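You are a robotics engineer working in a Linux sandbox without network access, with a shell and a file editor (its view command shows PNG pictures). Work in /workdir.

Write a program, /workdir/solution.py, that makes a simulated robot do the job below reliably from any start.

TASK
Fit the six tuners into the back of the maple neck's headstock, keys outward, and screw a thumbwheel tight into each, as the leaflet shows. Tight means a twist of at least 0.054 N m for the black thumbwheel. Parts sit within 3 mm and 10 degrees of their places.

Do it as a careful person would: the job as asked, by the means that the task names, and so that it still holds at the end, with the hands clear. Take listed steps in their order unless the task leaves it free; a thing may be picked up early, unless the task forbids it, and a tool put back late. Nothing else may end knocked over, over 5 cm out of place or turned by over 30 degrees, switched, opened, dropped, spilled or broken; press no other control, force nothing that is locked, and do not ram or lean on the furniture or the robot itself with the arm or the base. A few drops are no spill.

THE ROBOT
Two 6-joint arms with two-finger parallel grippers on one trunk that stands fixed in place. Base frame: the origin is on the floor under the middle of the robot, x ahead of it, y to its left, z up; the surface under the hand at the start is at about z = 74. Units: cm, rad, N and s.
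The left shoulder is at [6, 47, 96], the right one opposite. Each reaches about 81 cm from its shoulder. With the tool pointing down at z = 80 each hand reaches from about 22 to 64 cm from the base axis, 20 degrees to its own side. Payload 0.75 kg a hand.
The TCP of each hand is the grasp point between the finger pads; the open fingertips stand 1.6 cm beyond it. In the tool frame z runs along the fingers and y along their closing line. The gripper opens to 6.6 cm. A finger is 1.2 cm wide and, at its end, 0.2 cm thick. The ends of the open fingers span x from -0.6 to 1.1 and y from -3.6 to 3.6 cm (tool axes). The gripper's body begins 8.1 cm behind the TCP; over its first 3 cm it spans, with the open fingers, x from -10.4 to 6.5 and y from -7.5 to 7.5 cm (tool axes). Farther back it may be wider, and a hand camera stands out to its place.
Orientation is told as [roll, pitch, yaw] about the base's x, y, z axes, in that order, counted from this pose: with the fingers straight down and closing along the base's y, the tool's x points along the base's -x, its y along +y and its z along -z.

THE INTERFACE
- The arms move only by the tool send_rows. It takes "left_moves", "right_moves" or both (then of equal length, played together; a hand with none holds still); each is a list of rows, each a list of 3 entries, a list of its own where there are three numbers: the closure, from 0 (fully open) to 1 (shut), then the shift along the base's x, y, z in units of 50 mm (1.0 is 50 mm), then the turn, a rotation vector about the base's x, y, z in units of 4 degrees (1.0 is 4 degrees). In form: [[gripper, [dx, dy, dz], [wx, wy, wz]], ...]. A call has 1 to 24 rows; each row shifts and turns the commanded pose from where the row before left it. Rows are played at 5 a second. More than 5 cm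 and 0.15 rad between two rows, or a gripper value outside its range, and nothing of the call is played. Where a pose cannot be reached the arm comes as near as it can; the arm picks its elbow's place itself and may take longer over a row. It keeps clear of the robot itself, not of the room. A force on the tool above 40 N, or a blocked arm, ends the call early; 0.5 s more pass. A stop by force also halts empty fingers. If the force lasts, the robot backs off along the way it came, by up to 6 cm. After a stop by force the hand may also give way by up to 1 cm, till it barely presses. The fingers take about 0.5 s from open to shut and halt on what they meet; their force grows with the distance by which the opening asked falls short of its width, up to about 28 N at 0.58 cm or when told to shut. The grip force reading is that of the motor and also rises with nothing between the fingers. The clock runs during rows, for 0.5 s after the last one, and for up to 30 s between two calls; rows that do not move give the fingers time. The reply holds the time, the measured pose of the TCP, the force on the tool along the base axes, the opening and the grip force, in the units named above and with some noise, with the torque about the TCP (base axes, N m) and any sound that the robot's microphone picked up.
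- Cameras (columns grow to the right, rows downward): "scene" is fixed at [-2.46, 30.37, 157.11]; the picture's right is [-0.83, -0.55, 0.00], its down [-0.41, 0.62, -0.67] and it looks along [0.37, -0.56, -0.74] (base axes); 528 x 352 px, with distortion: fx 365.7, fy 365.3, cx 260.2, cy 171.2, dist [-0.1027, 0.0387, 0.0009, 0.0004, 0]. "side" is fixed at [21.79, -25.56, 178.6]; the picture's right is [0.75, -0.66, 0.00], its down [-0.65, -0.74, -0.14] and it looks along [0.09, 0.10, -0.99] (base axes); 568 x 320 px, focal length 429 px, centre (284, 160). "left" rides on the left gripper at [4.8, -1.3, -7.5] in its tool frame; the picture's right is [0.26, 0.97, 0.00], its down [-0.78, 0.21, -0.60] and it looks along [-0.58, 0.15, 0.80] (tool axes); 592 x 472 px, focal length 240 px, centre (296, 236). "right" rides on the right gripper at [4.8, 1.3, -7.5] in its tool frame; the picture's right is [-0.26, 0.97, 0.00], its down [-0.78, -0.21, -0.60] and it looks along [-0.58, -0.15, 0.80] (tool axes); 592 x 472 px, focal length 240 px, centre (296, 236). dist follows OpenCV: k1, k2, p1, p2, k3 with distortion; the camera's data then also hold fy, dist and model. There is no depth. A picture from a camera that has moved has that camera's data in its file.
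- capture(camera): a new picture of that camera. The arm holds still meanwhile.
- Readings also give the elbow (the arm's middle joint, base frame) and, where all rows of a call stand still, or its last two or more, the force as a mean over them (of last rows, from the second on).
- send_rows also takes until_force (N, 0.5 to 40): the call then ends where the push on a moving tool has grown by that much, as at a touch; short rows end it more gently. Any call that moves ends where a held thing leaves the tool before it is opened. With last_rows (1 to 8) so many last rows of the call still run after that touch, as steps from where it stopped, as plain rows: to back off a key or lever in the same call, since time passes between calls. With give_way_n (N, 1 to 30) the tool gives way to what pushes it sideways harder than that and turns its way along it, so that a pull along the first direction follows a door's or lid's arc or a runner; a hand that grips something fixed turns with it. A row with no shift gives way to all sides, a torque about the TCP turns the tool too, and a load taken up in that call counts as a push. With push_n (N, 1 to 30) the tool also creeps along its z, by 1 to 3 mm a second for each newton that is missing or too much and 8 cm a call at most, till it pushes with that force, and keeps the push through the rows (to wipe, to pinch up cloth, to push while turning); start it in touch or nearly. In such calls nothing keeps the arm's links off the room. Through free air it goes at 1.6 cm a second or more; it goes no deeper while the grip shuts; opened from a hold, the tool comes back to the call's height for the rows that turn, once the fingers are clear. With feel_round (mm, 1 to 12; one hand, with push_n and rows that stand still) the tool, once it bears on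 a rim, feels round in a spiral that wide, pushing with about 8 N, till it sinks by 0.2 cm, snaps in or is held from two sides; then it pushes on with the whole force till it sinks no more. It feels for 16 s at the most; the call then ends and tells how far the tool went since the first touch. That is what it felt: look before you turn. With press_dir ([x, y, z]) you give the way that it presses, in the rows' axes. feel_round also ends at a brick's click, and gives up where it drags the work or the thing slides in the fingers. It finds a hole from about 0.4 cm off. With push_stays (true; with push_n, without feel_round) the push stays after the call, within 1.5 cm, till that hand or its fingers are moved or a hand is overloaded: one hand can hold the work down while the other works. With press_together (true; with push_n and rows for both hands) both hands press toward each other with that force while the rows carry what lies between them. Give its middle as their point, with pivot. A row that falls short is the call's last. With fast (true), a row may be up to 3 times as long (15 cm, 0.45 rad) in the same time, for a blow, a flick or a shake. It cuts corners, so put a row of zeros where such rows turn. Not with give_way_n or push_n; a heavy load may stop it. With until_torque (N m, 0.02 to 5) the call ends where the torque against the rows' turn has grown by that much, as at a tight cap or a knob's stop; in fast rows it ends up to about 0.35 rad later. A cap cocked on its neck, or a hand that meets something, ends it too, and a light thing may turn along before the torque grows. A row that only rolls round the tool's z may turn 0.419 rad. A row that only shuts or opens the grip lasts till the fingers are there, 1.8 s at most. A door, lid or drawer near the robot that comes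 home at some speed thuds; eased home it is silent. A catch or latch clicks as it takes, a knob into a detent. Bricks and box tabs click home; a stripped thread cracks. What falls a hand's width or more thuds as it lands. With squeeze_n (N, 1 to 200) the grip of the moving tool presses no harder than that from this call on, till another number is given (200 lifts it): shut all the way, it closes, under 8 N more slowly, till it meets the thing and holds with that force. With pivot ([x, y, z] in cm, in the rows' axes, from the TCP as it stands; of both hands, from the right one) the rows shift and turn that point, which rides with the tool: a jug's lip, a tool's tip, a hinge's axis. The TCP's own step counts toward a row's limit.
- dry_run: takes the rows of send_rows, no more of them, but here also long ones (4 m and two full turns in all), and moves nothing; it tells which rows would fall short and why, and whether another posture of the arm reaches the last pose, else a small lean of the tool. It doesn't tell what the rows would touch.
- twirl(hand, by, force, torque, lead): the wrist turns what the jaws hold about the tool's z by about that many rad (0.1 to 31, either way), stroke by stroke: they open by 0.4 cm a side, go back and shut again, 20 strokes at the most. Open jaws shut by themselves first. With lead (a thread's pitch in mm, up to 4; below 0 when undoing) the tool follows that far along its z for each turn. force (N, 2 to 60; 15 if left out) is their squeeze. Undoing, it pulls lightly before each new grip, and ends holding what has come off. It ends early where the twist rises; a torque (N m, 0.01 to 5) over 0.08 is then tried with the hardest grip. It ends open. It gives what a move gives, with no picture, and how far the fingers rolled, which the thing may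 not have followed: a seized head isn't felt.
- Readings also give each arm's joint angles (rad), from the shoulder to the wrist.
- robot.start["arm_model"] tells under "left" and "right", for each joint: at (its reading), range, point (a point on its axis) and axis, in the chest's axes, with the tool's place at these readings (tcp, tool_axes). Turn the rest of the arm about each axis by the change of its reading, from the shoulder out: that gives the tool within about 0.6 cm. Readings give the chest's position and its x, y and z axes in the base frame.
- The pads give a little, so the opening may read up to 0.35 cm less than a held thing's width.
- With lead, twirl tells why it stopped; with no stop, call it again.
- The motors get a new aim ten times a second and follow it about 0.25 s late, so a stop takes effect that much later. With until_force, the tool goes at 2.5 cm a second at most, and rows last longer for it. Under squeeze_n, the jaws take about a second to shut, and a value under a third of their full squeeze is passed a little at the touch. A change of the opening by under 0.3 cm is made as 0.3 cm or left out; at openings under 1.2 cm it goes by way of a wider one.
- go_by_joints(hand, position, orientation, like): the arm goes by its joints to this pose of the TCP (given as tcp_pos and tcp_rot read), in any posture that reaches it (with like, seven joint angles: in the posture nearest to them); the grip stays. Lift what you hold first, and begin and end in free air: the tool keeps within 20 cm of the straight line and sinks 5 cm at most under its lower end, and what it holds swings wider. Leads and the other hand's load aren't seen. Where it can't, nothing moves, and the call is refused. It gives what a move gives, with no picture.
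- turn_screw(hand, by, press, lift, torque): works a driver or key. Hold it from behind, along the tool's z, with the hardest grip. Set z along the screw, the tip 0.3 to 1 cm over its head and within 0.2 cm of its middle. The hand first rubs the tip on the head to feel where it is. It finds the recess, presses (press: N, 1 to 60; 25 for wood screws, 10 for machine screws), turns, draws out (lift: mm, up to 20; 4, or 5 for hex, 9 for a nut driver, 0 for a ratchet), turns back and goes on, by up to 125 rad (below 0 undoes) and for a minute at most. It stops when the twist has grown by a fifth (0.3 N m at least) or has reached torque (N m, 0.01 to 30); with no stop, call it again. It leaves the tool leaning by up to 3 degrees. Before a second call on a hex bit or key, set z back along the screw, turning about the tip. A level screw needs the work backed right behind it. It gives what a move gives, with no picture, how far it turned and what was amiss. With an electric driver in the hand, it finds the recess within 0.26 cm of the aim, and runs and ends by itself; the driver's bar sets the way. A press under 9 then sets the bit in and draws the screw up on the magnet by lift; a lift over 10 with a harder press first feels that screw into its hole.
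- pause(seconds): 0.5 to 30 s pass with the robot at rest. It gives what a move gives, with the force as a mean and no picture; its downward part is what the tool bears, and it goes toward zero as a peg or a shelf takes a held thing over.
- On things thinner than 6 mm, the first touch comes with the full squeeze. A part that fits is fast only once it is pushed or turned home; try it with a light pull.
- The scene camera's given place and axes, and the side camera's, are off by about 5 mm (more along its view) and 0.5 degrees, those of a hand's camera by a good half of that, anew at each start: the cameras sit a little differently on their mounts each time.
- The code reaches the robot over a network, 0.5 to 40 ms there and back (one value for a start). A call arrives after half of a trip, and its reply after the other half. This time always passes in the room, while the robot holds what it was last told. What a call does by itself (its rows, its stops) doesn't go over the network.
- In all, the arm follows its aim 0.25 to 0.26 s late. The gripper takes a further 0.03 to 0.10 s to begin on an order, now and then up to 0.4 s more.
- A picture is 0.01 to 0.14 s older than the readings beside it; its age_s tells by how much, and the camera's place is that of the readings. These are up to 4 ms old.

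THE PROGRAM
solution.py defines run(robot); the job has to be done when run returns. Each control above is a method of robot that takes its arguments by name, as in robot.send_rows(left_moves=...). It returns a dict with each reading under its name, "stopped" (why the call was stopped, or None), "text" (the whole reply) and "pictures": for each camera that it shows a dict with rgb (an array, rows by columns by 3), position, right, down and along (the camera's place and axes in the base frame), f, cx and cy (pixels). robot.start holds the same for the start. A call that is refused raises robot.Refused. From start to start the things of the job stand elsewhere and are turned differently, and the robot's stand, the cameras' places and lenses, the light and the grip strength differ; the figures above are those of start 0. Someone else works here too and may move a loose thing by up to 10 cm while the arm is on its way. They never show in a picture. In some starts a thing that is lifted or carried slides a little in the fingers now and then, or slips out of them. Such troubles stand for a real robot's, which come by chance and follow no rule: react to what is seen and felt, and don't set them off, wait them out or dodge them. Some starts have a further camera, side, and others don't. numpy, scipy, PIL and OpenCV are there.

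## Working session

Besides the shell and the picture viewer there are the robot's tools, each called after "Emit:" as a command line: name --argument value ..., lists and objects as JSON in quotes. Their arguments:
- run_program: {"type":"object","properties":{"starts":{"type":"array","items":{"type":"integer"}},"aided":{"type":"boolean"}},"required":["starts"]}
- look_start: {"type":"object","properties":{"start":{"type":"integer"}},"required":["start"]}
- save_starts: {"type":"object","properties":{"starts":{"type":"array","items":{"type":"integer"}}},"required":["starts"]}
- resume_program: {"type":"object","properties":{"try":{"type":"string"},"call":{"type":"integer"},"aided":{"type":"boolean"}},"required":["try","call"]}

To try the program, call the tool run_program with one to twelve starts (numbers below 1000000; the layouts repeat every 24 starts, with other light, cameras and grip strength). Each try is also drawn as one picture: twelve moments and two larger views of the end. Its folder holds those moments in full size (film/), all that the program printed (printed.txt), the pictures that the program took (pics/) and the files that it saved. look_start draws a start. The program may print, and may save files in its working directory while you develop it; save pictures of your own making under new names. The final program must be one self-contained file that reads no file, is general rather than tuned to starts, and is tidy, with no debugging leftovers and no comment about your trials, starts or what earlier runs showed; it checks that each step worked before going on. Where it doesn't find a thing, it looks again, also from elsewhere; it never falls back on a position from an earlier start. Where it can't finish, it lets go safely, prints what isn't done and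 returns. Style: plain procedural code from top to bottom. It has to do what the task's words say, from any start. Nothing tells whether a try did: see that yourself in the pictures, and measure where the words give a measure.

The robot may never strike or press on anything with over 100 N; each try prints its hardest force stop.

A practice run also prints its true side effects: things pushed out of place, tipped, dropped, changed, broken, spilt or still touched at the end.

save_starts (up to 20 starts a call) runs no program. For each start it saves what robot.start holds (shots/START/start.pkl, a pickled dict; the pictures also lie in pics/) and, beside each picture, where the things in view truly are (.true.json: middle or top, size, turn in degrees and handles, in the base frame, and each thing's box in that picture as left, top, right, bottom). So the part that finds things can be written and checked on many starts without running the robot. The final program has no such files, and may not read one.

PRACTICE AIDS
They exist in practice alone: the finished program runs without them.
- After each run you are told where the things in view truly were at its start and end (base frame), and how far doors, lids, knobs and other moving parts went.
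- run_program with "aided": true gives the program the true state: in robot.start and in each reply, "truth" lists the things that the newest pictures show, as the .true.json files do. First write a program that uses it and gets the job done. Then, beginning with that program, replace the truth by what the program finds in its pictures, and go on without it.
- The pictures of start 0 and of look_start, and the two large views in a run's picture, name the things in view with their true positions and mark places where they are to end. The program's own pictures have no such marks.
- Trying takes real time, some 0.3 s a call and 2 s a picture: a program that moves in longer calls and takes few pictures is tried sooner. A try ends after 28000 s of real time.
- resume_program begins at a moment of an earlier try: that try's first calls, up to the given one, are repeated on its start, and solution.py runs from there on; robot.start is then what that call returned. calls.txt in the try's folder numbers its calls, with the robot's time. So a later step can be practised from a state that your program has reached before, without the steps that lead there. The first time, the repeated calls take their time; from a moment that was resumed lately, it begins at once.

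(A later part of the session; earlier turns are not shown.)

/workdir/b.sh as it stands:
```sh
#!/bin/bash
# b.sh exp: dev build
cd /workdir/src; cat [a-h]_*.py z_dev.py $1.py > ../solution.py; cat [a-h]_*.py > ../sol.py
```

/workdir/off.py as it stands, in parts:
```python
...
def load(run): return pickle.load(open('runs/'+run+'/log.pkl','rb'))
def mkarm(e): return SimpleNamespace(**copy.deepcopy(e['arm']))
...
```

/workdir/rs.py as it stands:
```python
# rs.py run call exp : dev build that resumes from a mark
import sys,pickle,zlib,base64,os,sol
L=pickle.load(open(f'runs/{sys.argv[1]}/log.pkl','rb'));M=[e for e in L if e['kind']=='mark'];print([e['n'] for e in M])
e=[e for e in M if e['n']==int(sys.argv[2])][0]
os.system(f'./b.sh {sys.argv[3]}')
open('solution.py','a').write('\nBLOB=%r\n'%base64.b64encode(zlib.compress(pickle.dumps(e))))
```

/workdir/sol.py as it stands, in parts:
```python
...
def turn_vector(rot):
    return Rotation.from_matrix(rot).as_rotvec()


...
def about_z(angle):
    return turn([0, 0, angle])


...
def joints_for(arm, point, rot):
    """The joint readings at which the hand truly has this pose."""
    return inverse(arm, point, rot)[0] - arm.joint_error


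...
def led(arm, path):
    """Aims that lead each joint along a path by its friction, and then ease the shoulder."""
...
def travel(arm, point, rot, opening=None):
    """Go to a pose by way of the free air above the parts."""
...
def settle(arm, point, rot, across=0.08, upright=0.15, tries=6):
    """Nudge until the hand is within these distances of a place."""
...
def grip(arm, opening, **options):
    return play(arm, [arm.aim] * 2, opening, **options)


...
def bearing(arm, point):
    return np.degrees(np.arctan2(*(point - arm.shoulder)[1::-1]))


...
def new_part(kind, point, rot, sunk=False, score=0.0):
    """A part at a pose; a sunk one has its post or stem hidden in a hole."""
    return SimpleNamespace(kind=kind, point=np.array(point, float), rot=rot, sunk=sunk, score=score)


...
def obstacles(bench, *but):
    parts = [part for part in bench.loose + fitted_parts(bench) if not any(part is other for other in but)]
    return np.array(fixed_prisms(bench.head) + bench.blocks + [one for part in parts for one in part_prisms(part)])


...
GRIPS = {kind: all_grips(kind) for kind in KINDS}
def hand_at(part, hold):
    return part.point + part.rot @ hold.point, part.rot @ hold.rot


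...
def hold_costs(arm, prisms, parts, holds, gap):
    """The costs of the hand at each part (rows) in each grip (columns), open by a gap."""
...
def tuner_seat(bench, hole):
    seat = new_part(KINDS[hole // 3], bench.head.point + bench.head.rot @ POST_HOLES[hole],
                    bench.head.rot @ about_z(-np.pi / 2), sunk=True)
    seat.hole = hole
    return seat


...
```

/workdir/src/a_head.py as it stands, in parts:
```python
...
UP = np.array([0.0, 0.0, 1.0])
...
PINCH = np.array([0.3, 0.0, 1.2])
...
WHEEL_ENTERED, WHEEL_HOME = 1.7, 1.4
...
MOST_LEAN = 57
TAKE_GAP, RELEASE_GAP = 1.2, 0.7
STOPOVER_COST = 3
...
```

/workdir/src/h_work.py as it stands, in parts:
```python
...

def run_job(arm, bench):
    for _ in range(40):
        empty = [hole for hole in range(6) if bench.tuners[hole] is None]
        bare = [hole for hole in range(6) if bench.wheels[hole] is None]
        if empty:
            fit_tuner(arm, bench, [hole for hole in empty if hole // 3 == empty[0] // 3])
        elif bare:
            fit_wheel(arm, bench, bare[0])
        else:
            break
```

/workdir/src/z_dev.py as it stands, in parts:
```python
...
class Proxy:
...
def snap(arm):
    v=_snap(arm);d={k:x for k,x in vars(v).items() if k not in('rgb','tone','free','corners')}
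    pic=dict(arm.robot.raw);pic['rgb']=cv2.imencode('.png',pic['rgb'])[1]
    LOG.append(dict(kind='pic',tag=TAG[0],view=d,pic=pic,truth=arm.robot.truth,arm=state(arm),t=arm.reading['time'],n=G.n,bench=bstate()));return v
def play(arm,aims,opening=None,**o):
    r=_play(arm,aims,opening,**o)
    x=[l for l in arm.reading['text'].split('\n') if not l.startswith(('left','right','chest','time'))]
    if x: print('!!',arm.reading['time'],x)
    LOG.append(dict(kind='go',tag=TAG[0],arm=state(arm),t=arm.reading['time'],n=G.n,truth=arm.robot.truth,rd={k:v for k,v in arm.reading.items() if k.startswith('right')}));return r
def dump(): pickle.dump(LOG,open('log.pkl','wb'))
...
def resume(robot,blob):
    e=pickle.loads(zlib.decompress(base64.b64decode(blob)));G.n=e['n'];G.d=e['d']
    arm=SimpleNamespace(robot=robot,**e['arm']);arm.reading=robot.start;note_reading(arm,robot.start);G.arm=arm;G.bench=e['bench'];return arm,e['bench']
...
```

Emit:
run_program --starts '[1]' --aided true

```text
start 1: the program ran to its end; ended at 401 s after 298 calls; force stops 0; side effects: none; picture: runs/020_start1/film.png
truly, at the start (base frame, cm): treble side tuner middle [41.5, 3.9, 76.6], turned -83.0 degrees; treble side tuner middle [42.2, -1.5, 76.6], turned -83.0 degrees; treble side tuner middle [42.8, -7.0, 76.6], turned -83.0 degrees; bass side tuner middle [34.2, 3.1, 76.6], turned -83.0 degrees; bass side tuner middle [34.9, -2.4, 76.6], turned -83.0 degrees; bass side tuner middle [35.5, -7.8, 76.6], turned -83.0 degrees; black thumbwheel middle [28.1, -25.0, 74.8], turned 85.0 degrees; black thumbwheel middle [46.0, -22.6, 74.8], turned 74.0 degrees; black thumbwheel middle [40.6, -18.7, 74.8], turned 134.0 degrees; black thumbwheel middle [39.2, -39.5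, 74.8], turned -108.0 degrees; black thumbwheel middle [39.5, -44.3, 74.8], turned 42.0 degrees; black thumbwheel middle [46.9, -34.7, 74.8], turned -142.0 degrees; tuner block middle [38.5, -2.1, 75.6], turned -83.0 degrees; red tape gun middle [45.7, 19.4, 76.9], turned 2.0 degrees; thumbwheel block middle [38.3, -27.0, 74.8], turned -90.0 degrees; maple guitar neck middle [54.3, -29.2, 77.6], turned -90.0 degrees
truly, at the end (base frame, cm): treble side tuner middle [58.6, -0.6, 78.0], turned -90.0 degrees; treble side tuner middle [58.6, -4.5, 78.0], turned -88.0 degrees; treble side tuner middle [58.6, -8.5, 78.0], turned -89.0 degrees; bass side tuner middle [50.3, -4.5, 78.0], turned -91.0 degrees; bass side tuner middle [50.2, -0.5, 78.0], turned -90.0 degrees; bass side tuner middle [50.2, -8.6, 78.0], turned -89.0 degrees; black thumbwheel middle [57.1, -1.0, 80.3], turned 171.0 degrees; black thumbwheel middle [46.0, -22.6, 74.8], turned 74.0 degrees; black thumbwheel middle [40.6, -18.7, 74.8], turned 134.0 degrees; black thumbwheel middle [39.2, -39.5, 74.8], turned -108.0 degrees; black thumbwheel middle [39.5, -44.3, 74.8], turned 42.0 degrees; tuner block middle [38.2, -2.7, 75.6], turned -83.0 degrees; red tape gun middle [45.7, 19.4, 76.9], turned 2.0 degrees; maple guitar neck middle [54.3, -29.2, 77.6], turned -90.0 degrees; tuner leaflet middle [71.9, -28.2, 87.3], turned -91.0 degrees; thumbwheel block middle [38.3, -27.0, 74.8], turned -90.0 degrees
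truly, parts that move: brown carton right bottom flap turns from 90 (shut) to 0 (open) degrees: -0 at the start, -0 to -0 on the way, -0 at the end; brown carton back bottom flap turns from 90 (shut) to 0 (open) degrees: 0 at the start, 0 to 0 on the way, 0 at the end
-89 t0
[209 286s c0] carry: b*[51.78 -4.86 78.6 ] y-90 t0 s0.00 hole4 h89 l25 s-1
[217 294s c0] lower: 0.04 off[ 0.04 -0.02  0.04] b[51.82 -4.88 78.64] y-91 t2 s0.00 |true[-0.05  0.09  0.  ] y-91 t2
[225 304s c0] review: head[54.46 -4.86 78.6 ] true[array([54.35, -4.86, 78.6 ])]
[225 304s c0] is_seated: True 4 off[0.03 0.05 0.05] b*[51.79 -4.81 78.65] y-91 t1 s0.84 |true[ 0.    0.02 -0.06] y-91 t0
[225 304s c2] fit_tuner: MARK [1, 1, 1, 1, 1, 0] [0, 0, 0, 0, 0, 0]
[231 313s c2] inspect: b*[36.1  -3.01 77.15] y-84 t2 s0.86 |true[ 0.04 -0.    0.02] y-84 t0 n=8
[231 313s c0] plan_take: w4.8 cost 6.4 h98 l32 s1 -> 5 h90 l30 s0
[240 327s c0] take: True open4.76 b[35.98 -3.12 79.95] y-86 t3 s0.00 |true[-0.09  0.05  0.1 ] y-84 t1
[241 327s c0] check_hold: True open4.76 at[ 0.75 -1.46  0.64] hold[-0.3  -1.49  0.88] z[-0.51  0.02 -0.86] b[35.96 -3.02 79.88] y-87 t1 s0.00 |true[-0.05 -0.06  0.13] y-84 t1
[243 331s c0] check_hold: True open4.76 at[ 0.73 -1.44  0.58] hold[-0.36 -1.47  0.82] z[-0.51  0.04 -0.86] b[51.61 -0.96 81.8 ] y-88 t0 s0.00 |true[-0.    0.04  0.11] y-87 t2
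[243 331s c0] carry: b*[51.76 -0.86 78.6 ] y-90 t0 s0.00 hole5 h87 l31 s-2
[255 342s c0] lower: 0.09 off[-0.01 -0.01  0.16] b[51.75 -0.87 78.76] y-92 t3 s0.00 |true[-0.    0.05  0.01] y-90 t1
[263 353s c0] review: head[54.45 -4.83 78.6 ] true[array([54.35, -4.86, 78.6 ])]
[263 353s c0] is_seated: True 5 off[ 0.03 -0.03  0.05] b*[51.78 -0.86 78.65] y-90 t1 s0.80 |true[ 0.02  0.09 -0.07] y-90 t0
[263 353s c3] fit_tuner: MARK [1, 1, 1, 1, 1, 1] [0, 0, 0, 0, 0, 0]
[269 363s c2] inspect: w[ 28.16 -24.83  74.79] y2 t1 s0.91 |true[-0.01 -0.03  0.01] y85 t0 n=7
[269 363s c0] plan_take: w1.8 cost 3.7 h-49 l39 s-0 -> 2 h40 l40 s0
[279 379s c0] take: True open1.79 w[ 28.07 -24.75  77.77] y133 t5 s0.00 |true[ 0.08 -0.11  0.03] y84 t2
[280 379s c0] check_hold: True open1.79 at[0.37 0.04 0.26] hold[-0.15  0.04  0.43] z[-0.59  0.   -0.81] w[ 28.1  -24.71  77.78] y132 t2 s0.00 |true[ 0.05 -0.15  0.02] y84 t2
[282 384s c0] check_hold: True open1.79 at[0.37 0.03 0.28] hold[-0.14  0.03  0.44] z[-0.57  0.   -0.82] w[57.11 -0.88 81.67] y-140 t1 s0.00 |true[0.04 0.02 0.03] y172 t0
[282 384s c0] carry: w*[57.17 -0.85 80.41] y-140 t0 s0.00 hole2 h39 l36 s-0
[290 392s c0] lower: -0.21 off[-0.14 -0.07 -0.22] w[57.04 -0.92 80.2 ] y-140 t3 s0.00 |true[0.11 0.06 0.1 ] y171 t0
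[298 401s c0] review: head[54.44 -4.84 78.6 ] true[array([54.35, -4.86, 78.6 ])]
[298 401s c2] fit_wheel: MARK [1, 1, 1, 1, 1, 1] [0, 0, 1, 0, 0, 0]
```

```bash
cd /workdir; head -70 runs/020_start1/printed.txt | cut -c1-220
```

```text
[18 24s c2] find_headstock: [54.35 -4.86 78.6 ] yaw 0.0 d[0.05 0.14 0.  ] err[-6.24  3.48 -4.78 19.74  0.95 75.34]
[42 50s c16] survey: [[38.1, -26.9, 75.6], [38.6, -2.1, 77.2]]
     w[ 28.23 -24.85  74.69] y1 t2 s0.87 |true[-0.08 -0.01  0.11] y85 t0
     w[ 39.6  -44.21  74.8 ] y-1 t2 s0.86 |true[-0.05  0.05  0.  ] y42 t0
     w[ 46.1  -22.49  74.71] y-0 t3 s0.83 |true[-0.05  0.03  0.09] y74 t0
     t*[41.47 -7.41 77.14] y-83 t1 s0.75 |true[-0.02 -0.04  0.02] y-83 t0
     w[ 39.29 -39.44  74.75] y-1 t0 s0.82 |true[-0.04  0.08  0.05] y-108 t0
     w[ 40.68 -18.57  74.69] y2 t2 s0.81 |true[-0.04  0.01  0.11] y134 t0
     t*[40.79 -1.93 77.23] y-83 t1 s0.71 |true[ 0.06 -0.01 -0.06] y-83 t0
     w[ 47.06 -34.61  74.66] y1 t2 s0.79 |true[-0.12  0.04  0.14] y-142 t0
     b*[37.05 -7.9  77.14] y-84 t1 s0.69 |true[-0.01  0.    0.03] y-83 t0
     b*[35.76  3.01 77.18] y-84 t2 s0.68 |true[-0.01 -0.02 -0.03] y-83 t0
     b*[36.41 -2.47 77.16] y-84 t1 s0.68 |true[ 0.03 -0.05  0.02] y-83 t0
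     t*[40.19  3.49 77.21] y-82 t1 s0.66 |true[-0.04 -0.04 -0.03] y-83 t0
MARK [0, 0, 0, 0, 0, 0] [0, 0, 0, 0, 0, 0] 42
[48 76s c2] inspect: t*[41.43 -7.41 77.17] y-83 t1 s0.82 |true[ 0.02 -0.04  0.01] y-83 t0 n=12
[48 76s c0] plan_take: w2.24 cost 4.4 h9 l31 s1 -> 0 h0 l30 s0
[55 87s c0] take: True open2.22 t[41.36 -7.49 79.91] y-83 t1 s0.00 |true[ 0.1  -0.06  0.08] y-84 t0
[56 87s c0] check_hold: True open2.22 at[ 0.65 -0.2   0.54] hold[-0.2   0.29  0.79] z[-0.01  0.5  -0.87] t[41.33 -7.5  79.94] y-84 t1 s0.00 |true[ 0.12 -0.02  0.05] y-84 t0
[58 90s c0] check_hold: True open2.22 at[ 0.63 -0.21  0.5 ] hold[-0.2   0.29  0.75] z[-0.02  0.51 -0.86] t[57.16 -9.02 81.88] y-90 t1 s0.00 |true[0.05 0.06 0.04] y-90 t1
[58 90s c0] carry: t*[57.05 -8.86 78.6 ] y-90 t0 s0.00 hole0 h1 l30 s-0
[68 100s c0] lower: 0.11 off[0.08 0.01 0.09] t[57.12 -8.85 78.69] y-88 t3 s0.00 |true[0.06 0.03 0.04] y-89 t4
[76 110s c0] review: head[54.35 -4.86 78.6 ] true[array([54.35, -4.86, 78.6 ])]
[76 110s c0] is_seated: True 0 off[ 0.07 -0.02  0.07] t*[57.12 -8.89 78.67] y-88 t1 s0.72 |true[ 0.09  0.07 -0.08] y-89 t0
[76 110s c3] fit_tuner: MARK [1, 0, 0, 0, 0, 0] [0, 0, 0, 0, 0, 0]
[82 120s c2] inspect: t*[40.78 -1.96 77.19] y-83 t2 s0.79 |true[ 0.07  0.01 -0.01] y-83 t0 n=11
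[82 120s c0] plan_take: w2.24 cost 5.6 h9 l40 s2 -> 1 h0 l40 s0
[92 133s c0] take: True open2.22 t[40.76 -2.4  79.48] y-81 t4 s0.00 |true[ 0.13 -0.02  0.02] y-82 t2
[93 133s c0] check_hold: True open2.22 at[ 0.78 -0.22  0.5 ] hold[-0.19  0.3   0.89] z[-0.02  0.63 -0.78] t[40.73 -2.43 79.47] y-81 t3 s0.00 |true[0.15 0.02 0.01] y-82 t2
[95 137s c0] check_hold: True open2.22 at[ 0.79 -0.21  0.52] hold[-0.17  0.29  0.91] z[-0.03  0.63 -0.78] t[57.05 -5.06 81.76] y-91 t1 s0.00 |true[0.14 0.02 0.05] y-91 t1
[95 137s c0] carry: t*[57.05 -4.86 78.6 ] y-90 t0 s0.00 hole1 h1 l39 s1
[106 147s c0] lower: 0.08 off[0.01 0.02 0.07] t[57.06 -4.84 78.67] y-88 t3 s0.00 |true[ 0.14 -0.01  0.08] y-88 t3
[114 158s c0] review: head[54.44 -4.86 78.6 ] true[array([54.35, -4.86, 78.6 ])]
[114 158s c0] is_seated: True 1 off[-0.01 -0.01  0.08] t*[57.13 -4.87 78.68] y-88 t1 s0.75 |true[ 0.09  0.03 -0.08] y-88 t0
[114 158s c2] fit_tuner: MARK [1, 1, 0, 0, 0, 0] [0, 0, 0, 0, 0, 0]
[120 168s c1] inspect: t*[40.16  3.29 77.19] y-84 t1 s0.74 |true[-0.02 -0.02 -0.01] y-84 t0 n=10
[120 168s c0] plan_take: w2.24 cost 7.1 h7 l51 s1 -> 2 h0 l50 s0
[129 181s c0] take: True open2.22 t[40.05  2.91 79.34] y-81 t2 s0.00 |true[0.04 0.   0.08] y-82 t1
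[130 181s c0] check_hold: True open2.22 at[ 0.78 -0.22  0.32] hold[-0.22  0.28  0.79] z[ 0.    0.75 -0.66] t[40.06  2.88 79.32] y-81 t2 s0.00 |true[0.01 0.03 0.06] y-82 t1
[132 184s c0] check_hold: True open2.22 at[ 0.78 -0.23  0.31] hold[-0.22  0.28  0.79] z[-0.    0.75 -0.66] t[56.93 -0.85 81.67] y-91 t1 s0.00 |true[0.07 0.01 0.05] y-91 t1
[132 184s c0] carry: t*[57.14 -0.86 78.6 ] y-90 t0 s0.00 hole2 h-0 l48 s0
[146 198s c0] lower: 0.11 off[0.01 0.02 0.1 ] t[57.15 -0.84 78.7 ] y-88 t1 s0.00 |true[0.05 0.03 0.08] y-89 t1
[154 210s c0] review: head[54.39 -4.85 78.6 ] true[array([54.35, -4.86, 78.6 ])]
[154 210s c0] is_seated: True 2 off[ 0.02 -0.02  0.11] t*[57.12 -0.86 78.71] y-89 t2 s0.67 |true[ 0.1   0.05 -0.11] y-89 t0
[154 210s c2] fit_tuner: MARK [1, 1, 1, 0, 0, 0] [0, 0, 0, 0, 0, 0]
[160 220s c3] inspect: b*[36.87 -8.31 77.2 ] y-84 t1 s0.86 |true[-0.03 -0.01 -0.02] y-84 t0 n=9
[160 220s c0] plan_take: w2.24 cost 3.5 h10 l14 s1 -> 3 h0 l15 s0
[166 231s c0] take: True open2.22 b[36.8  -8.35 79.94] y-84 t1 s0.00 |true[-0.06  0.03  0.03] y-84 t1
[167 231s c0] check_hold: True open2.22 at[ 0.15 -0.21  0.78] hold[-0.2  -0.06  0.8 ] z[-0.01  0.27 -0.96] b[36.77 -8.37 79.93] y-84 t1 s0.00 |true[-0.03  0.07  0.03] y-84 t1
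[169 234s c0] check_hold: True open2.22 at[ 0.15 -0.21  0.74] hold[-0.21 -0.05  0.75] z[-0.    0.26 -0.97] b[51.48 -8.86 82.01] y-90 t0 s0.00 |true[ 0.02  0.1  -0.01] y-90 t1
[169 234s c0] carry: b*[51.69 -8.85 78.6 ] y-90 t0 s0.00 hole3 h1 l15 s0
[180 245s c0] lower: 0.09 off[ 0.04 -0.    0.08] b[51.73 -8.85 78.68] y-89 t4 s0.00 |true[ 0.05  0.08 -0.04] y-89 t4
[188 256s c0] review: head[54.48 -4.86 78.6 ] true[array([54.35, -4.86, 78.6 ])]
[188 256s c0] is_seated: True 3 off[-0.02  0.04  0.04] b*[51.76 -8.82 78.64] y-89 t1 s0.87 |true[-0.05 -0.03 -0.05] y-89 t0
[188 256s c3] fit_tuner: MARK [1, 1, 1, 1, 0, 0] [0, 0, 0, 0, 0, 0]
[194 266s c1] inspect: b*[35.68  2.57 77.2 ] y-85 t1 s0.84 |true[-0.05  0.01 -0.01] y-84 t0 n=9
[194 266s c0] plan_take: w1.85 cost 5.0 h97 l24 s1 -> 4 h90 l25 s0
[206 282s c0] take: True open1.76 b[35.44  2.42 79.67] y-86 t3 s0.00 |true[-0.04  0.13 -0.01] y-85 t2
[207 282s c0] check_hold: True open1.76 at[0.08 0.02 0.71] hold[0.24 0.01 0.67] z[-0.43  0.01 -0.9 ] b[35.41  2.42 79.68] y-86 t2 s0.00 |true[-0.02  0.13 -0.03] y-85 t2
[209 286s c0] check_hold: True open1.76 at[0.08 0.02 0.71] hold[0.24 0.01 0.68] z[-0.44  0.02 -0.9 ] b[51.78 -4.84 81.66] y-90 t1 s0.00 |true[-0.08  0.1   0.04] y-89 t0
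[209 286s c0] carry: b*[51.78 -4.86 78.6 ] y-90 t0 s0.00 hole4 h89 l25 s-1
[217 294s c0] lower: 0.04 off[ 0.04 -0.02  0.04] b[51.82 -4.88 78.64] y-91 t2 s0.00 |true[-0.05  0.09  0.  ] y-91 t2
[225 304s c0] review: head[54.46 -4.86 78.6 ] true[array([54.35, -4.86, 78.6 ])]
[225 304s c0] is_seated: True 4 off[0.03 0.05 0.05] b*[51.79 -4.81 78.65] y-91 t1 s0.84 |true[ 0.    0.02 -0.06] y-91 t0
[225 304s c2] fit_tuner: MARK [1, 1, 1, 1, 1, 0] [0, 0, 0, 0, 0, 0]
[231 313s c2] inspect: b*[36.1  -3.01 77.15] y-84 t2 s0.86 |true[ 0.04 -0.    0.02] y-84 t0 n=8
[231 313s c0] plan_take: w4.8 cost 6.4 h98 l32 s1 -> 5 h90 l30 s0
[240 327s c0] take: True open4.76 b[35.98 -3.12 79.95] y-86 t3 s0.00 |true[-0.09  0.05  0.1 ] y-84 t1
[241 327s c0] check_hold: True open4.76 at[ 0.75 -1.46  0.64] hold[-0.3  -1.49  0.88] z[-0.51  0.02 -0.86] b[35.96 -3.02 79.88] y-87 t1 s0.00 |true[-0.05 -0.06  0.13] y-84 t1
[243 331s c0] check_hold: True open4.76 at[ 0.73 -1.44  0.58] hold[-0.36 -1.47  0.82] z[-0.51  0.04 -0.86] b[51.61 -0.96 81.8 ] y-88 t0 s0.00 |true[-0.    0.04  0.11] y-87 t2
```

View /workdir/runs/020_start1/film.png

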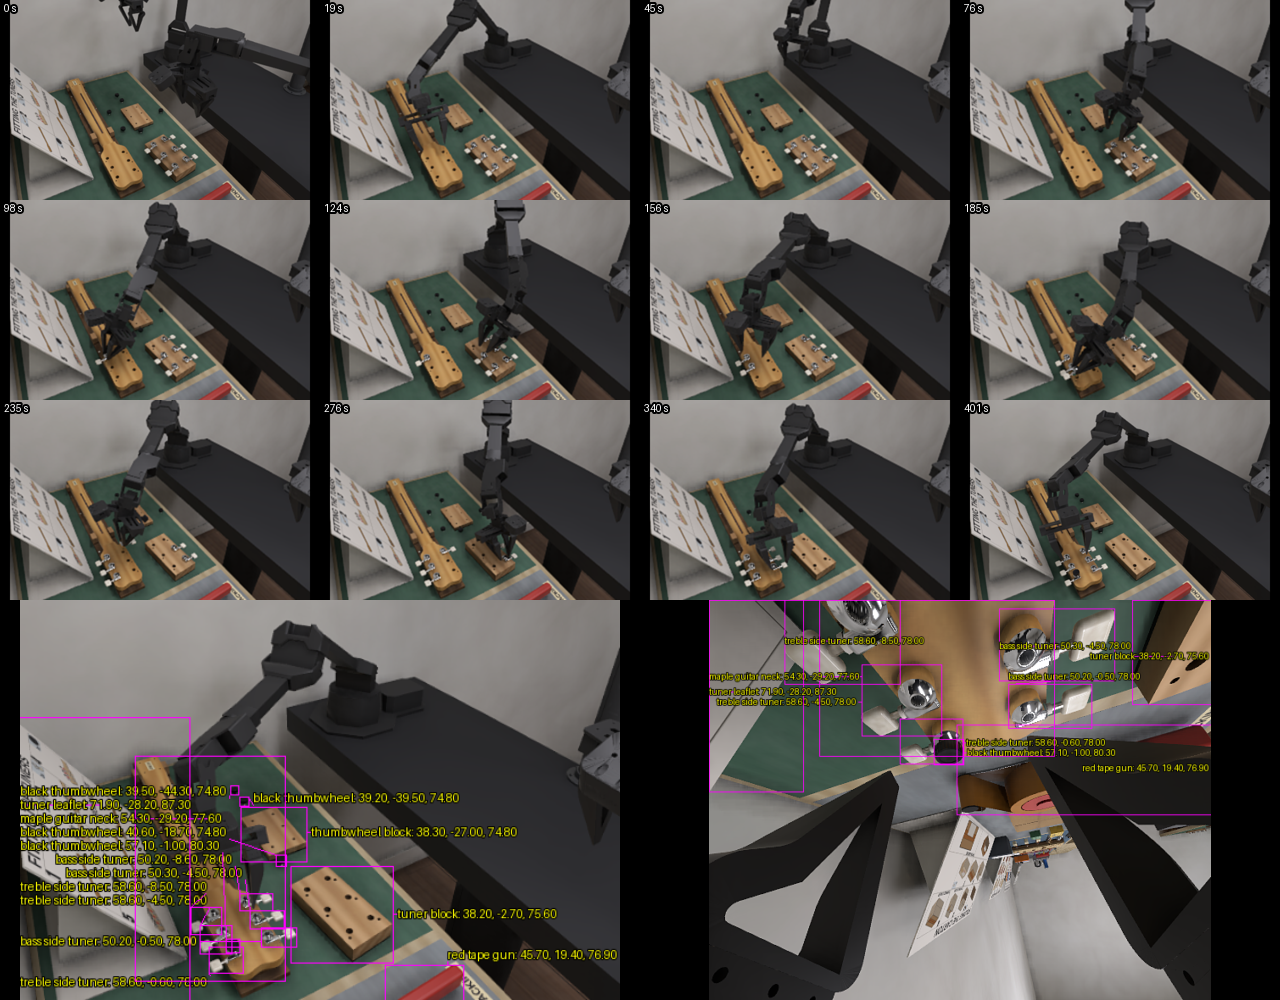

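```bash
cd /workdir; python3 - <<'E'
p='src/h_work.py';s=open(p).read()
a=s.index("def run_job(")
s=s[:a]+'''# ---------------------------------------------------------------- screwing

def turning_pose(middle, hold, heading):
    return hand_at(new_part("wheel", middle, about_z(np.radians(heading + 180))), hold)


def plan_strokes(arm, bench, hole):
    """The grip that gives the longest stroke for the least lean, and the headings that the stroke runs through."""
    middle = tuner_seat(bench, hole).point + WHEEL_HOME * UP
    headings = bearing(arm, middle) + np.arange(90, -91, -5)
    poses = [new_part("wheel", middle, about_z(np.radians(heading + 180))) for heading in headings]
    holds = [hold for hold in GRIPS["wheel"] if hold.rot[0, 0] > 0.5]
    costs = hold_costs(arm, obstacles(bench, bench.tuners[hole], bench.wheels[hole]), poses, holds, STROKE_GAP)
    options = []
    for hold, column in zip(holds, costs.T):
        for first in range(len(headings)):
            for last in range(first + 2, min(first + 27, len(headings))):
                worth = (last - first) / (2 + column[first:last + 1].max()) / (1.3 - hold.rot[0, 2])
                options.append((worth, hold, headings[first:last + 1]))
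    worth, hold, headings = max(options, key=lambda option: option[0])
    return (hold, headings) if worth > 0 else None


def sweep(arm, middle, hold, headings):
    return play(arm, led(arm, [joints_for(arm, *turning_pose(middle, hold, heading)) for heading in headings]))
'''
open(p,'w').write(s)
p='src/a_head.py';s=open(p).read()
s=s.replace("TAKE_GAP, RELEASE_GAP = 1.2, 0.7","TAKE_GAP, RELEASE_GAP, STROKE_GAP = 1.2, 0.7, 1.1")
open(p,'w').write(s)
E
./b.sh x3; cat > t40.py <<'E'
from off import *
L=load('020_start1');e=[e for e in L if e['kind']=='mark'][-1];arm=mkarm(e);b=e['bench']
for h in range(6):
    b.wheels[h]=new_part('wheel',tuner_seat(b,h).point+1.4*UP,np.eye(3),True)
for h in range(6):
    hold,H=plan_strokes(arm,b,h);print(h,np.degrees(np.arccos(-hold.rot[2,2])),H[[0,-1]],turning_pose(np.zeros(3),hold,0)[1][:,0])
    print(np.array([joints_for(arm,*turning_pose(b.wheels[h].point,hold,x)) for x in H[[0,len(H)//2,-1]]]))
E
python3 t40.py
```

```text
0 35.0 [86.733 -8.267] [-0.819  0.    -0.574]
[[ 0.487  0.992  0.898  0.603  1.005 -1.384]
 [ 0.647  0.8    1.28  -0.02   0.451 -0.075]
 [ 0.798  0.952  0.977 -0.638  0.92   1.17 ]]
1 35.0 [84.506 -0.494] [-0.819  0.    -0.574]
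[[ 0.552  1.079  0.724  0.549  1.021 -1.229]
 [ 0.696  0.886  1.109 -0.02   0.536 -0.075]
 [ 0.828  1.032  0.818 -0.576  0.931  1.011]]
2 45.0 [82.074  2.074] [-0.707  0.    -0.707]
[[ 0.578  1.11   0.741  0.751  0.878 -1.318]
 [ 0.741  0.918  1.13  -0.02   0.309 -0.075]
 [ 0.903  1.11   0.741 -0.79   0.878  1.167]]
3 19.999999999999993 [104.84 -15.16] [-0.94   0.    -0.342]
[[ 0.591  0.959  0.878  0.334  1.21  -1.43 ]
 [ 0.69   0.782  1.223  0.028  0.789 -0.202]
 [ 0.804  0.907  0.98  -0.361  1.103  1.118]]
4 29.999999999999993 [102.67  -7.33] [-0.866  0.    -0.5  ]
[[ 0.596  1.021  0.807  0.512  1.165 -1.454]
 [ 0.734  0.783  1.276  0.078  0.563 -0.249]
 [ 0.892  0.941  0.965 -0.546  1.007  1.172]]
5 35.0 [95.265 -4.735] [-0.819  0.    -0.574]
[[ 0.639  1.053  0.776  0.581  1.054 -1.34 ]
 [ 0.796  0.839  1.202 -0.02   0.49  -0.075]
 [ 0.953  1.053  0.776 -0.621  1.054  1.189]]
```

```bash
cd /workdir; cat > src/x4.py <<'E'
def run(robot):
    robot=Proxy(robot)
    try:
        arm,bench=resume(robot,BLOB);hole=2
        hold,H=plan_strokes(arm,bench,hole);mid=tuner_seat(bench,hole).point+1.55*UP
        def info(tag,h,m=mid):
            T=robot.truth;w=min([t for t in T if 'black' in t['name']] or [None],key=lambda t:t and np.linalg.norm(t['centre']-mid))
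            u=min([t for t in T if 'treble' in t['name']] or [None],key=lambda t:t and np.linalg.norm(t['centre']-mid))
            n=[t['centre'] for t in T if 'neck' in t['name']];p,R=turning_pose(m,hold,h)
            print(f"{arm.reading['time']:.0f} {tag} h{h:.0f} e{(arm.point-p)@about_z(np.radians(h))} r{np.degrees(turn_vector(arm.rot@R.T)@about_z(np.radians(h))).round(0)} o{arm.opening} |",w and (w['centre'],w['yaw'],w['tilt']),u and (u['centre'],u['yaw'],u['tilt']),n)
        p,R=turning_pose(mid,hold,H[0]);travel(arm,p+1.2*UP,R,2.9);snap(arm)
        for k in range(6):
            info('over',H[0]);settle(arm,p+.7*UP,R,.15,.5,3);settle(arm,p,R,.1,.15,4);info('down',H[0])
            grip(arm,0,squeeze_n=14);info('shut',H[0])
            if k<2:
                for j in range(1,len(H),4): sweep(arm,mid-.3*UP,hold,H[j:j+4]);info('  ',H[min(j+3,len(H)-1)])
            else: sweep(arm,mid-.3*UP,hold,H[1:]);info('swept',H[-1])
            grip(arm,2.9);info('open',H[-1])
            path=[joints_for(arm,*turning_pose(mid+1.2*UP*min(j/2+.5,1),hold,h)) for j,h in enumerate(np.r_[H[-1],H[-1],H[::-2]])]
            play(arm,led(arm,path));snap(arm)
    finally: dump()
E
python3 rs.py 020_start1 298 x4
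```

```text
[42, 76, 114, 154, 188, 225, 263, 298]
```

Emit:
resume_program --try "020_start1" --call 298 --aided true

```text
start 1: the program ran to its end; ended at 497 s after 62 calls; force stops 0; side effects: none; picture: runs/021_start1/film.png
truly, at the start (base frame, cm): treble side tuner middle [41.5, 3.9, 76.6], turned -83.0 degrees; treble side tuner middle [42.2, -1.5, 76.6], turned -83.0 degrees; treble side tuner middle [42.8, -7.0, 76.6], turned -83.0 degrees; bass side tuner middle [34.2, 3.1, 76.6], turned -83.0 degrees; bass side tuner middle [34.9, -2.4, 76.6], turned -83.0 degrees; bass side tuner middle [35.5, -7.8, 76.6], turned -83.0 degrees; black thumbwheel middle [28.1, -25.0, 74.8], turned 85.0 degrees; black thumbwheel middle [46.0, -22.6, 74.8], turned 74.0 degrees; black thumbwheel middle [40.6, -18.7, 74.8], turned 134.0 degrees; black thumbwheel middle [39.2, -39.5, 74.8], turned -108.0 degrees; black thumbwheel middle [39.5, -44.3, 74.8], turned 42.0 degrees; black thumbwheel middle [46.9, -34.7, 74.8], turned -142.0 degrees; tuner block middle [38.5, -2.1, 75.6], turned -83.0 degrees; red tape gun middle [45.7, 19.4, 76.9], turned 2.0 degrees; thumbwheel block middle [38.3, -27.0, 74.8], turned -90.0 degrees; maple guitar neck middle [54.3, -29.2, 77.6], turned -90.0 degrees
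truly, at the end (base frame, cm): treble side tuner middle [58.5, -0.6, 78.0], turned -93.0 degrees; treble side tuner middle [58.5, -4.5, 78.0], turned -88.0 degrees; treble side tuner middle [58.5, -8.5, 78.0], turned -89.0 degrees; bass side tuner middle [50.2, -4.5, 78.0], turned -91.0 degrees; bass side tuner middle [50.2, -0.6, 78.0], turned -90.0 degrees; bass side tuner middle [50.2, -8.6, 78.0], turned -89.0 degrees; black thumbwheel middle [57.0, -1.0, 80.2], turned 124.0 degrees; black thumbwheel middle [46.0, -22.6, 74.8], turned 74.0 degrees; black thumbwheel middle [40.6, -18.7, 74.8], turned 134.0 degrees; black thumbwheel middle [39.2, -39.5, 74.8], turned -108.0 degrees; black thumbwheel middle [39.5, -44.3, 74.8], turned 42.0 degrees; tuner block middle [38.2, -2.7, 75.6], turned -83.0 degrees; red tape gun middle [45.7, 19.4, 76.9], turned 2.0 degrees; maple guitar neck middle [54.3, -29.2, 77.6], turned -90.0 degrees; tuner leaflet middle [71.9, -28.2, 87.3], turned -91.0 degrees; thumbwheel block middle [38.3, -27.0, 74.8], turned -90.0 degrees
truly, parts that move: brown carton right bottom flap turns from 90 (shut) to 0 (open) degrees: -0 at the start, -0 to -0 on the way, -0 at the end; brown carton back bottom flap turns from 90 (shut) to 0 (open) degrees: 0 at the start, 0 to 0 on the way, 0 at the end
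0.02 0.09 0.03] r[-1. -1. -1.] o1.79 | ([57.0, -1.0, 80.3], 34.0, 1) ([58.6, -0.6, 78.1], -94.0, 1) [[54.3, -29.2, 77.6]]
448 swept h7 e[0.04 0.01 0.11] r[ 0. -0. -0.] o1.79 | ([57.0, -1.0, 80.3], -35.0, 0) ([58.5, -0.6, 78.1], -94.0, 0) [[54.3, -29.2, 77.6]]
449 open h7 e[0.05 0.03 0.15] r[ 0. -0. -0.] o2.89 | ([57.0, -1.0, 80.2], -34.0, 0) ([58.5, -0.6, 78.0], -94.0, 0) [[54.3, -29.2, 77.6]]
453 over h77 e[0.09 0.11 1.48] r[-0.  0.  0.] o2.89 | ([57.0, -1.0, 80.2], -34.0, 0) ([58.5, -0.6, 78.0], -94.0, 0) [[54.3, -29.2, 77.6]]
456 down h77 e[-0.01 -0.03  0.01] r[-1. -1. -1.] o2.89 | ([57.0, -1.0, 80.2], -34.0, 0) ([58.5, -0.6, 78.0], -94.0, 0) [[54.3, -29.2, 77.6]]
457 shut h77 e[-0.01  0.04 -0.07] r[-1. -1. -1.] o1.79 | ([57.1, -1.0, 80.2], -34.0, 0) ([58.6, -0.6, 78.1], -93.0, 0) [[54.3, -29.2, 77.6]]
461 swept h7 e[ 0.03 -0.03  0.28] r[ 0. -0. -0.] o1.79 | ([57.1, -1.0, 80.5], -102.0, 1) ([58.6, -0.6, 78.3], -94.0, 1) [[54.3, -29.2, 77.6]]
462 open h7 e[0.16 0.22 0.45] r[ 1. -1. -0.] o2.89 | ([57.0, -1.0, 80.2], -99.0, 0) ([58.5, -0.5, 78.0], -91.0, 0) [[54.3, -29.2, 77.6]]
466 over h77 e[-0.03  0.16  1.46] r[-0.  0.  0.] o2.89 | ([57.0, -1.0, 80.2], -99.0, 0) ([58.5, -0.5, 78.0], -91.0, 0) [[54.3, -29.2, 77.6]]
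469 down h77 e[0.06 0.05 0.04] r[-2. -1. -1.] o2.89 | ([57.0, -1.0, 80.2], -99.0, 0) ([58.5, -0.5, 78.0], -91.0, 0) [[54.3, -29.2, 77.6]]
471 shut h77 e[0.05 0.07 0.09] r[-2. -1. -1.] o1.79 | ([57.0, -1.0, 80.3], -99.0, 1) ([58.5, -0.5, 78.1], -91.0, 1) [[54.3, -29.2, 77.6]]
475 swept h7 e[-0.   -0.01  0.27] r[ 0. -0. -0.] o1.79 | ([57.0, -1.0, 80.4], -168.0, 1) ([58.5, -0.6, 78.3], -94.0, 1) [[54.3, -29.2, 77.6]]
476 open h7 e[0.01 0.07 0.37] r[ 0. -0. -0.] o2.89 | ([57.0, -1.0, 80.2], -167.0, 0) ([58.5, -0.6, 78.0], -93.0, 0) [[54.3, -29.2, 77.6]]
480 over h77 e[ 0.14 -0.03  2.02] r[-1. -0.  1.] o2.89 | ([57.0, -1.0, 80.2], -167.0, 0) ([58.5, -0.6, 78.0], -93.0, 0) [[54.3, -29.2, 77.6]]
486 down h77 e[-0.2   0.09 -0.32] r[-1. -0. -1.] o2.89 | ([57.0, -1.0, 80.2], -167.0, 0) ([58.5, -0.6, 78.0], -93.0, 0) [[54.3, -29.2, 77.6]]
488 shut h77 e[-0.1   0.1  -0.03] r[-1. -0. -1.] o1.79 | ([57.0, -1.0, 80.2], -167.0, 1) ([58.5, -0.6, 78.1], -93.0, 1) [[54.3, -29.2, 77.6]]
491 swept h7 e[-0.08 -0.01  0.09] r[ 0. -0. -0.] o1.79 | ([57.0, -1.0, 80.3], 124.0, 1) ([58.5, -0.6, 78.1], -94.0, 1) [[54.3, -29.2, 77.6]]
492 open h7 e[-0.09  0.02  0.1 ] r[-0. -0. -0.] o2.89 | ([57.0, -1.0, 80.2], 124.0, 0) ([58.5, -0.6, 78.0], -93.0, 0) [[54.3, -29.2, 77.6]]
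```

```bash
cd /workdir; cat runs/021_start1/printed.txt | cut -c1-200
```

```text
404 over h77 e[-0.05  0.13  0.8 ] r[0. 0. 0.] o2.77 | ([57.1, -1.0, 80.3], 171.0, 0) ([58.6, -0.6, 78.0], -90.0, 0) [[54.3, -29.2, 77.6]]
407 down h77 e[ 0.01 -0.05  0.03] r[-1. -0. -1.] o2.77 | ([57.1, -1.0, 80.3], 171.0, 0) ([58.6, -0.6, 78.0], -90.0, 0) [[54.3, -29.2, 77.6]]
409 shut h77 e[ 0.02 -0.16  0.25] r[-1. -1. -1.] o1.79 | ([57.2, -1.1, 80.3], 171.0, 2) ([58.6, -0.6, 78.1], -90.0, 2) [[54.3, -29.2, 77.6]]
410    h57 e[ 0.17 -0.09  0.14] r[-0. -0. -0.] o1.79 | ([57.2, -1.0, 80.3], 152.0, 0) ([58.6, -0.5, 78.0], -91.0, 0) [[54.3, -29.2, 77.6]]
412    h37 e[ 0.12 -0.05  0.17] r[ 0. -0. -0.] o1.79 | ([57.1, -1.0, 80.3], 132.0, 0) ([58.6, -0.6, 78.1], -92.0, 0) [[54.3, -29.2, 77.6]]
414    h17 e[ 0.13 -0.01  0.24] r[ 0. -0. -1.] o1.79 | ([57.1, -1.0, 80.3], 112.0, 0) ([58.6, -0.6, 78.1], -94.0, 0) [[54.3, -29.2, 77.6]]
415    h7 e[ 0.16 -0.01  0.27] r[ 0. -0. -0.] o1.79 | ([57.1, -1.0, 80.4], 102.0, 0) ([58.6, -0.6, 78.1], -95.0, 0) [[54.3, -29.2, 77.6]]
416 open h7 e[0.17 0.2  0.29] r[ 0. -1. -0.] o2.89 | ([57.1, -1.0, 80.3], 104.0, 0) ([58.6, -0.6, 78.0], -93.0, 0) [[54.3, -29.2, 77.6]]
421 over h77 e[0.13 0.09 1.4 ] r[-0. -0.  0.] o2.89 | ([57.1, -1.0, 80.3], 104.0, 0) ([58.6, -0.6, 78.0], -93.0, 0) [[54.3, -29.2, 77.6]]
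425 down h77 e[ 0.06  0.24 -0.06] r[-1. -1. -1.] o2.89 | ([57.1, -1.0, 80.3], 104.0, 0) ([58.6, -0.6, 78.0], -93.0, 0) [[54.3, -29.2, 77.6]]
427 shut h77 e[-0.03  0.17 -0.06] r[-1. -1. -1.] o1.79 | ([56.9, -1.0, 80.3], 103.0, 5) ([58.6, -0.6, 78.3], -94.0, 5) [[54.3, -29.2, 77.6]]
429    h57 e[ 0.12 -0.03 -0.19] r[ 0. -0. -1.] o1.79 | ([57.1, -0.9, 80.3], 84.0, 0) ([58.6, -0.6, 78.1], -94.0, 0) [[54.3, -29.2, 77.6]]
431    h37 e[ 0.05 -0.02 -0.12] r[ 0. -0. -0.] o1.76 | ([57.1, -1.0, 80.3], 64.0, 0) ([58.6, -0.7, 78.1], -94.0, 0) [[54.3, -29.2, 77.6]]
433    h17 e[0.1  0.02 0.02] r[ 0. -0. -0.] o1.76 | ([57.1, -1.0, 80.4], 44.0, 0) ([58.6, -0.6, 78.2], -94.0, 0) [[54.3, -29.2, 77.6]]
434    h7 e[ 0.04  0.01 -0.12] r[ 0. -0. -0.] o1.76 | ([57.0, -1.0, 80.3], 34.0, 0) ([58.5, -0.6, 78.1], -94.0, 0) [[54.3, -29.2, 77.6]]
435 open h7 e[-0.11  0.25 -0.07] r[ 0. -0. -1.] o2.89 | ([57.0, -1.0, 80.2], 34.0, 0) ([58.5, -0.6, 78.0], -94.0, 0) [[54.3, -29.2, 77.6]]
439 over h77 e[0.07 0.09 1.44] r[-0. -0.  0.] o2.89 | ([57.0, -1.0, 80.2], 35.0, 0) ([58.5, -0.6, 78.0], -94.0, 0) [[54.3, -29.2, 77.6]]
442 down h77 e[0.02 0.07 0.12] r[-1. -0. -1.] o2.89 | ([57.0, -1.0, 80.2], 35.0, 0) ([58.5, -0.6, 78.0], -94.0, 0) [[54.3, -29.2, 77.6]]
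444 shut h77 e[0.02 0.09 0.03] r[-1. -1. -1.] o1.79 | ([57.0, -1.0, 80.3], 34.0, 1) ([58.6, -0.6, 78.1], -94.0, 1) [[54.3, -29.2, 77.6]]
448 swept h7 e[0.04 0.01 0.11] r[ 0. -0. -0.] o1.79 | ([57.0, -1.0, 80.3], -35.0, 0) ([58.5, -0.6, 78.1], -94.0, 0) [[54.3, -29.2, 77.6]]
449 open h7 e[0.05 0.03 0.15] r[ 0. -0. -0.] o2.89 | ([57.0, -1.0, 80.2], -34.0, 0) ([58.5, -0.6, 78.0], -94.0, 0) [[54.3, -29.2, 77.6]]
453 over h77 e[0.09 0.11 1.48] r[-0.  0.  0.] o2.89 | ([57.0, -1.0, 80.2], -34.0, 0) ([58.5, -0.6, 78.0], -94.0, 0) [[54.3, -29.2, 77.6]]
456 down h77 e[-0.01 -0.03  0.01] r[-1. -1. -1.] o2.89 | ([57.0, -1.0, 80.2], -34.0, 0) ([58.5, -0.6, 78.0], -94.0, 0) [[54.3, -29.2, 77.6]]
457 shut h77 e[-0.01  0.04 -0.07] r[-1. -1. -1.] o1.79 | ([57.1, -1.0, 80.2], -34.0, 0) ([58.6, -0.6, 78.1], -93.0, 0) [[54.3, -29.2, 77.6]]
461 swept h7 e[ 0.03 -0.03  0.28] r[ 0. -0. -0.] o1.79 | ([57.1, -1.0, 80.5], -102.0, 1) ([58.6, -0.6, 78.3], -94.0, 1) [[54.3, -29.2, 77.6]]
462 open h7 e[0.16 0.22 0.45] r[ 1. -1. -0.] o2.89 | ([57.0, -1.0, 80.2], -99.0, 0) ([58.5, -0.5, 78.0], -91.0, 0) [[54.3, -29.2, 77.6]]
466 over h77 e[-0.03  0.16  1.46] r[-0.  0.  0.] o2.89 | ([57.0, -1.0, 80.2], -99.0, 0) ([58.5, -0.5, 78.0], -91.0, 0) [[54.3, -29.2, 77.6]]
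469 down h77 e[0.06 0.05 0.04] r[-2. -1. -1.] o2.89 | ([57.0, -1.0, 80.2], -99.0, 0) ([58.5, -0.5, 78.0], -91.0, 0) [[54.3, -29.2, 77.6]]
471 shut h77 e[0.05 0.07 0.09] r[-2. -1. -1.] o1.79 | ([57.0, -1.0, 80.3], -99.0, 1) ([58.5, -0.5, 78.1], -91.0, 1) [[54.3, -29.2, 77.6]]
475 swept h7 e[-0.   -0.01  0.27] r[ 0. -0. -0.] o1.79 | ([57.0, -1.0, 80.4], -168.0, 1) ([58.5, -0.6, 78.3], -94.0, 1) [[54.3, -29.2, 77.6]]
476 open h7 e[0.01 0.07 0.37] r[ 0. -0. -0.] o2.89 | ([57.0, -1.0, 80.2], -167.0, 0) ([58.5, -0.6, 78.0], -93.0, 0) [[54.3, -29.2, 77.6]]
480 over h77 e[ 0.14 -0.03  2.02] r[-1. -0.  1.] o2.89 | ([57.0, -1.0, 80.2], -167.0, 0) ([58.5, -0.6, 78.0], -93.0, 0) [[54.3, -29.2, 77.6]]
486 down h77 e[-0.2   0.09 -0.32] r[-1. -0. -1.] o2.89 | ([57.0, -1.0, 80.2], -167.0, 0) ([58.5, -0.6, 78.0], -93.0, 0) [[54.3, -29.2, 77.6]]
488 shut h77 e[-0.1   0.1  -0.03] r[-1. -0. -1.] o1.79 | ([57.0, -1.0, 80.2], -167.0, 1) ([58.5, -0.6, 78.1], -93.0, 1) [[54.3, -29.2, 77.6]]
491 swept h7 e[-0.08 -0.01  0.09] r[ 0. -0. -0.] o1.79 | ([57.0, -1.0, 80.3], 124.0, 1) ([58.5, -0.6, 78.1], -94.0, 1) [[54.3, -29.2, 77.6]]
492 open h7 e[-0.09  0.02  0.1 ] r[-0. -0. -0.] o2.89 | ([57.0, -1.0, 80.2], 124.0, 0) ([58.5, -0.6, 78.0], -93.0, 0) [[54.3, -29.2, 77.6]]
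```

```bash
cd /workdir; cat > src/x4.py <<'E'
def run(robot):
    robot=Proxy(robot)
    try:
        arm,bench=resume(robot,BLOB);hole=2
        hold,H=plan_strokes(arm,bench,hole);mid=tuner_seat(bench,hole).point+1.5*UP
        def info(tag,h,m=mid):
            T=robot.truth;w=min([t for t in T if 'black' in t['name']] or [None],key=lambda t:t and np.linalg.norm(t['centre']-mid))
            u=min([t for t in T if 'treble' in t['name']] or [None],key=lambda t:t and np.linalg.norm(t['centre']-mid))
            n=[t['centre'] for t in T if 'neck' in t['name']];p,R=turning_pose(m,hold,h)
            F=np.array(arm.reading['right_contact_force']);M=np.array(arm.reading['right_moment'])+np.cross(arm.point-arm.rot@PINCH-mid,F)/100
            print(f"{arm.reading['time']:.0f} {tag} e{(arm.point-p)@about_z(np.radians(h))} o{arm.opening} F{F} Mz{M[2]:.3f}|",w and (w['centre'][2],w['yaw']),u and (u['centre'][2],u['yaw'],u['tilt']),n[0][:2])
        p,R=turning_pose(mid,hold,H[0]);travel(arm,p+1.2*UP,R,2.9);snap(arm)
        for k in range(20):
            if not arm.aim_known: travel(arm,p+1.2*UP,R,2.9)
            settle(arm,p+.7*UP,R,.15,.5,3);settle(arm,p,R,.1,.15,4)
            grip(arm,0,squeeze_n=18);info('shut',H[0])
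            path=[joints_for(arm,*turning_pose(mid-.8*UP,hold,h)) for h in H[1:]]
            play(arm,led(arm,path),until_torque=.07);info('   swept',H[-1])
            grip(arm,2.9)
            if not arm.aim_known: continue
            path=[joints_for(arm,*turning_pose(mid+1.2*UP*min(j/2+.5,1),hold,h)) for j,h in enumerate(np.r_[H[-1],H[-1],H[::-2]])]
            play(arm,led(arm,path))
    finally: dump()
E
python3 rs.py 020_start1 298 x4
```

```text
[42, 76, 114, 154, 188, 225, 263, 298]
```

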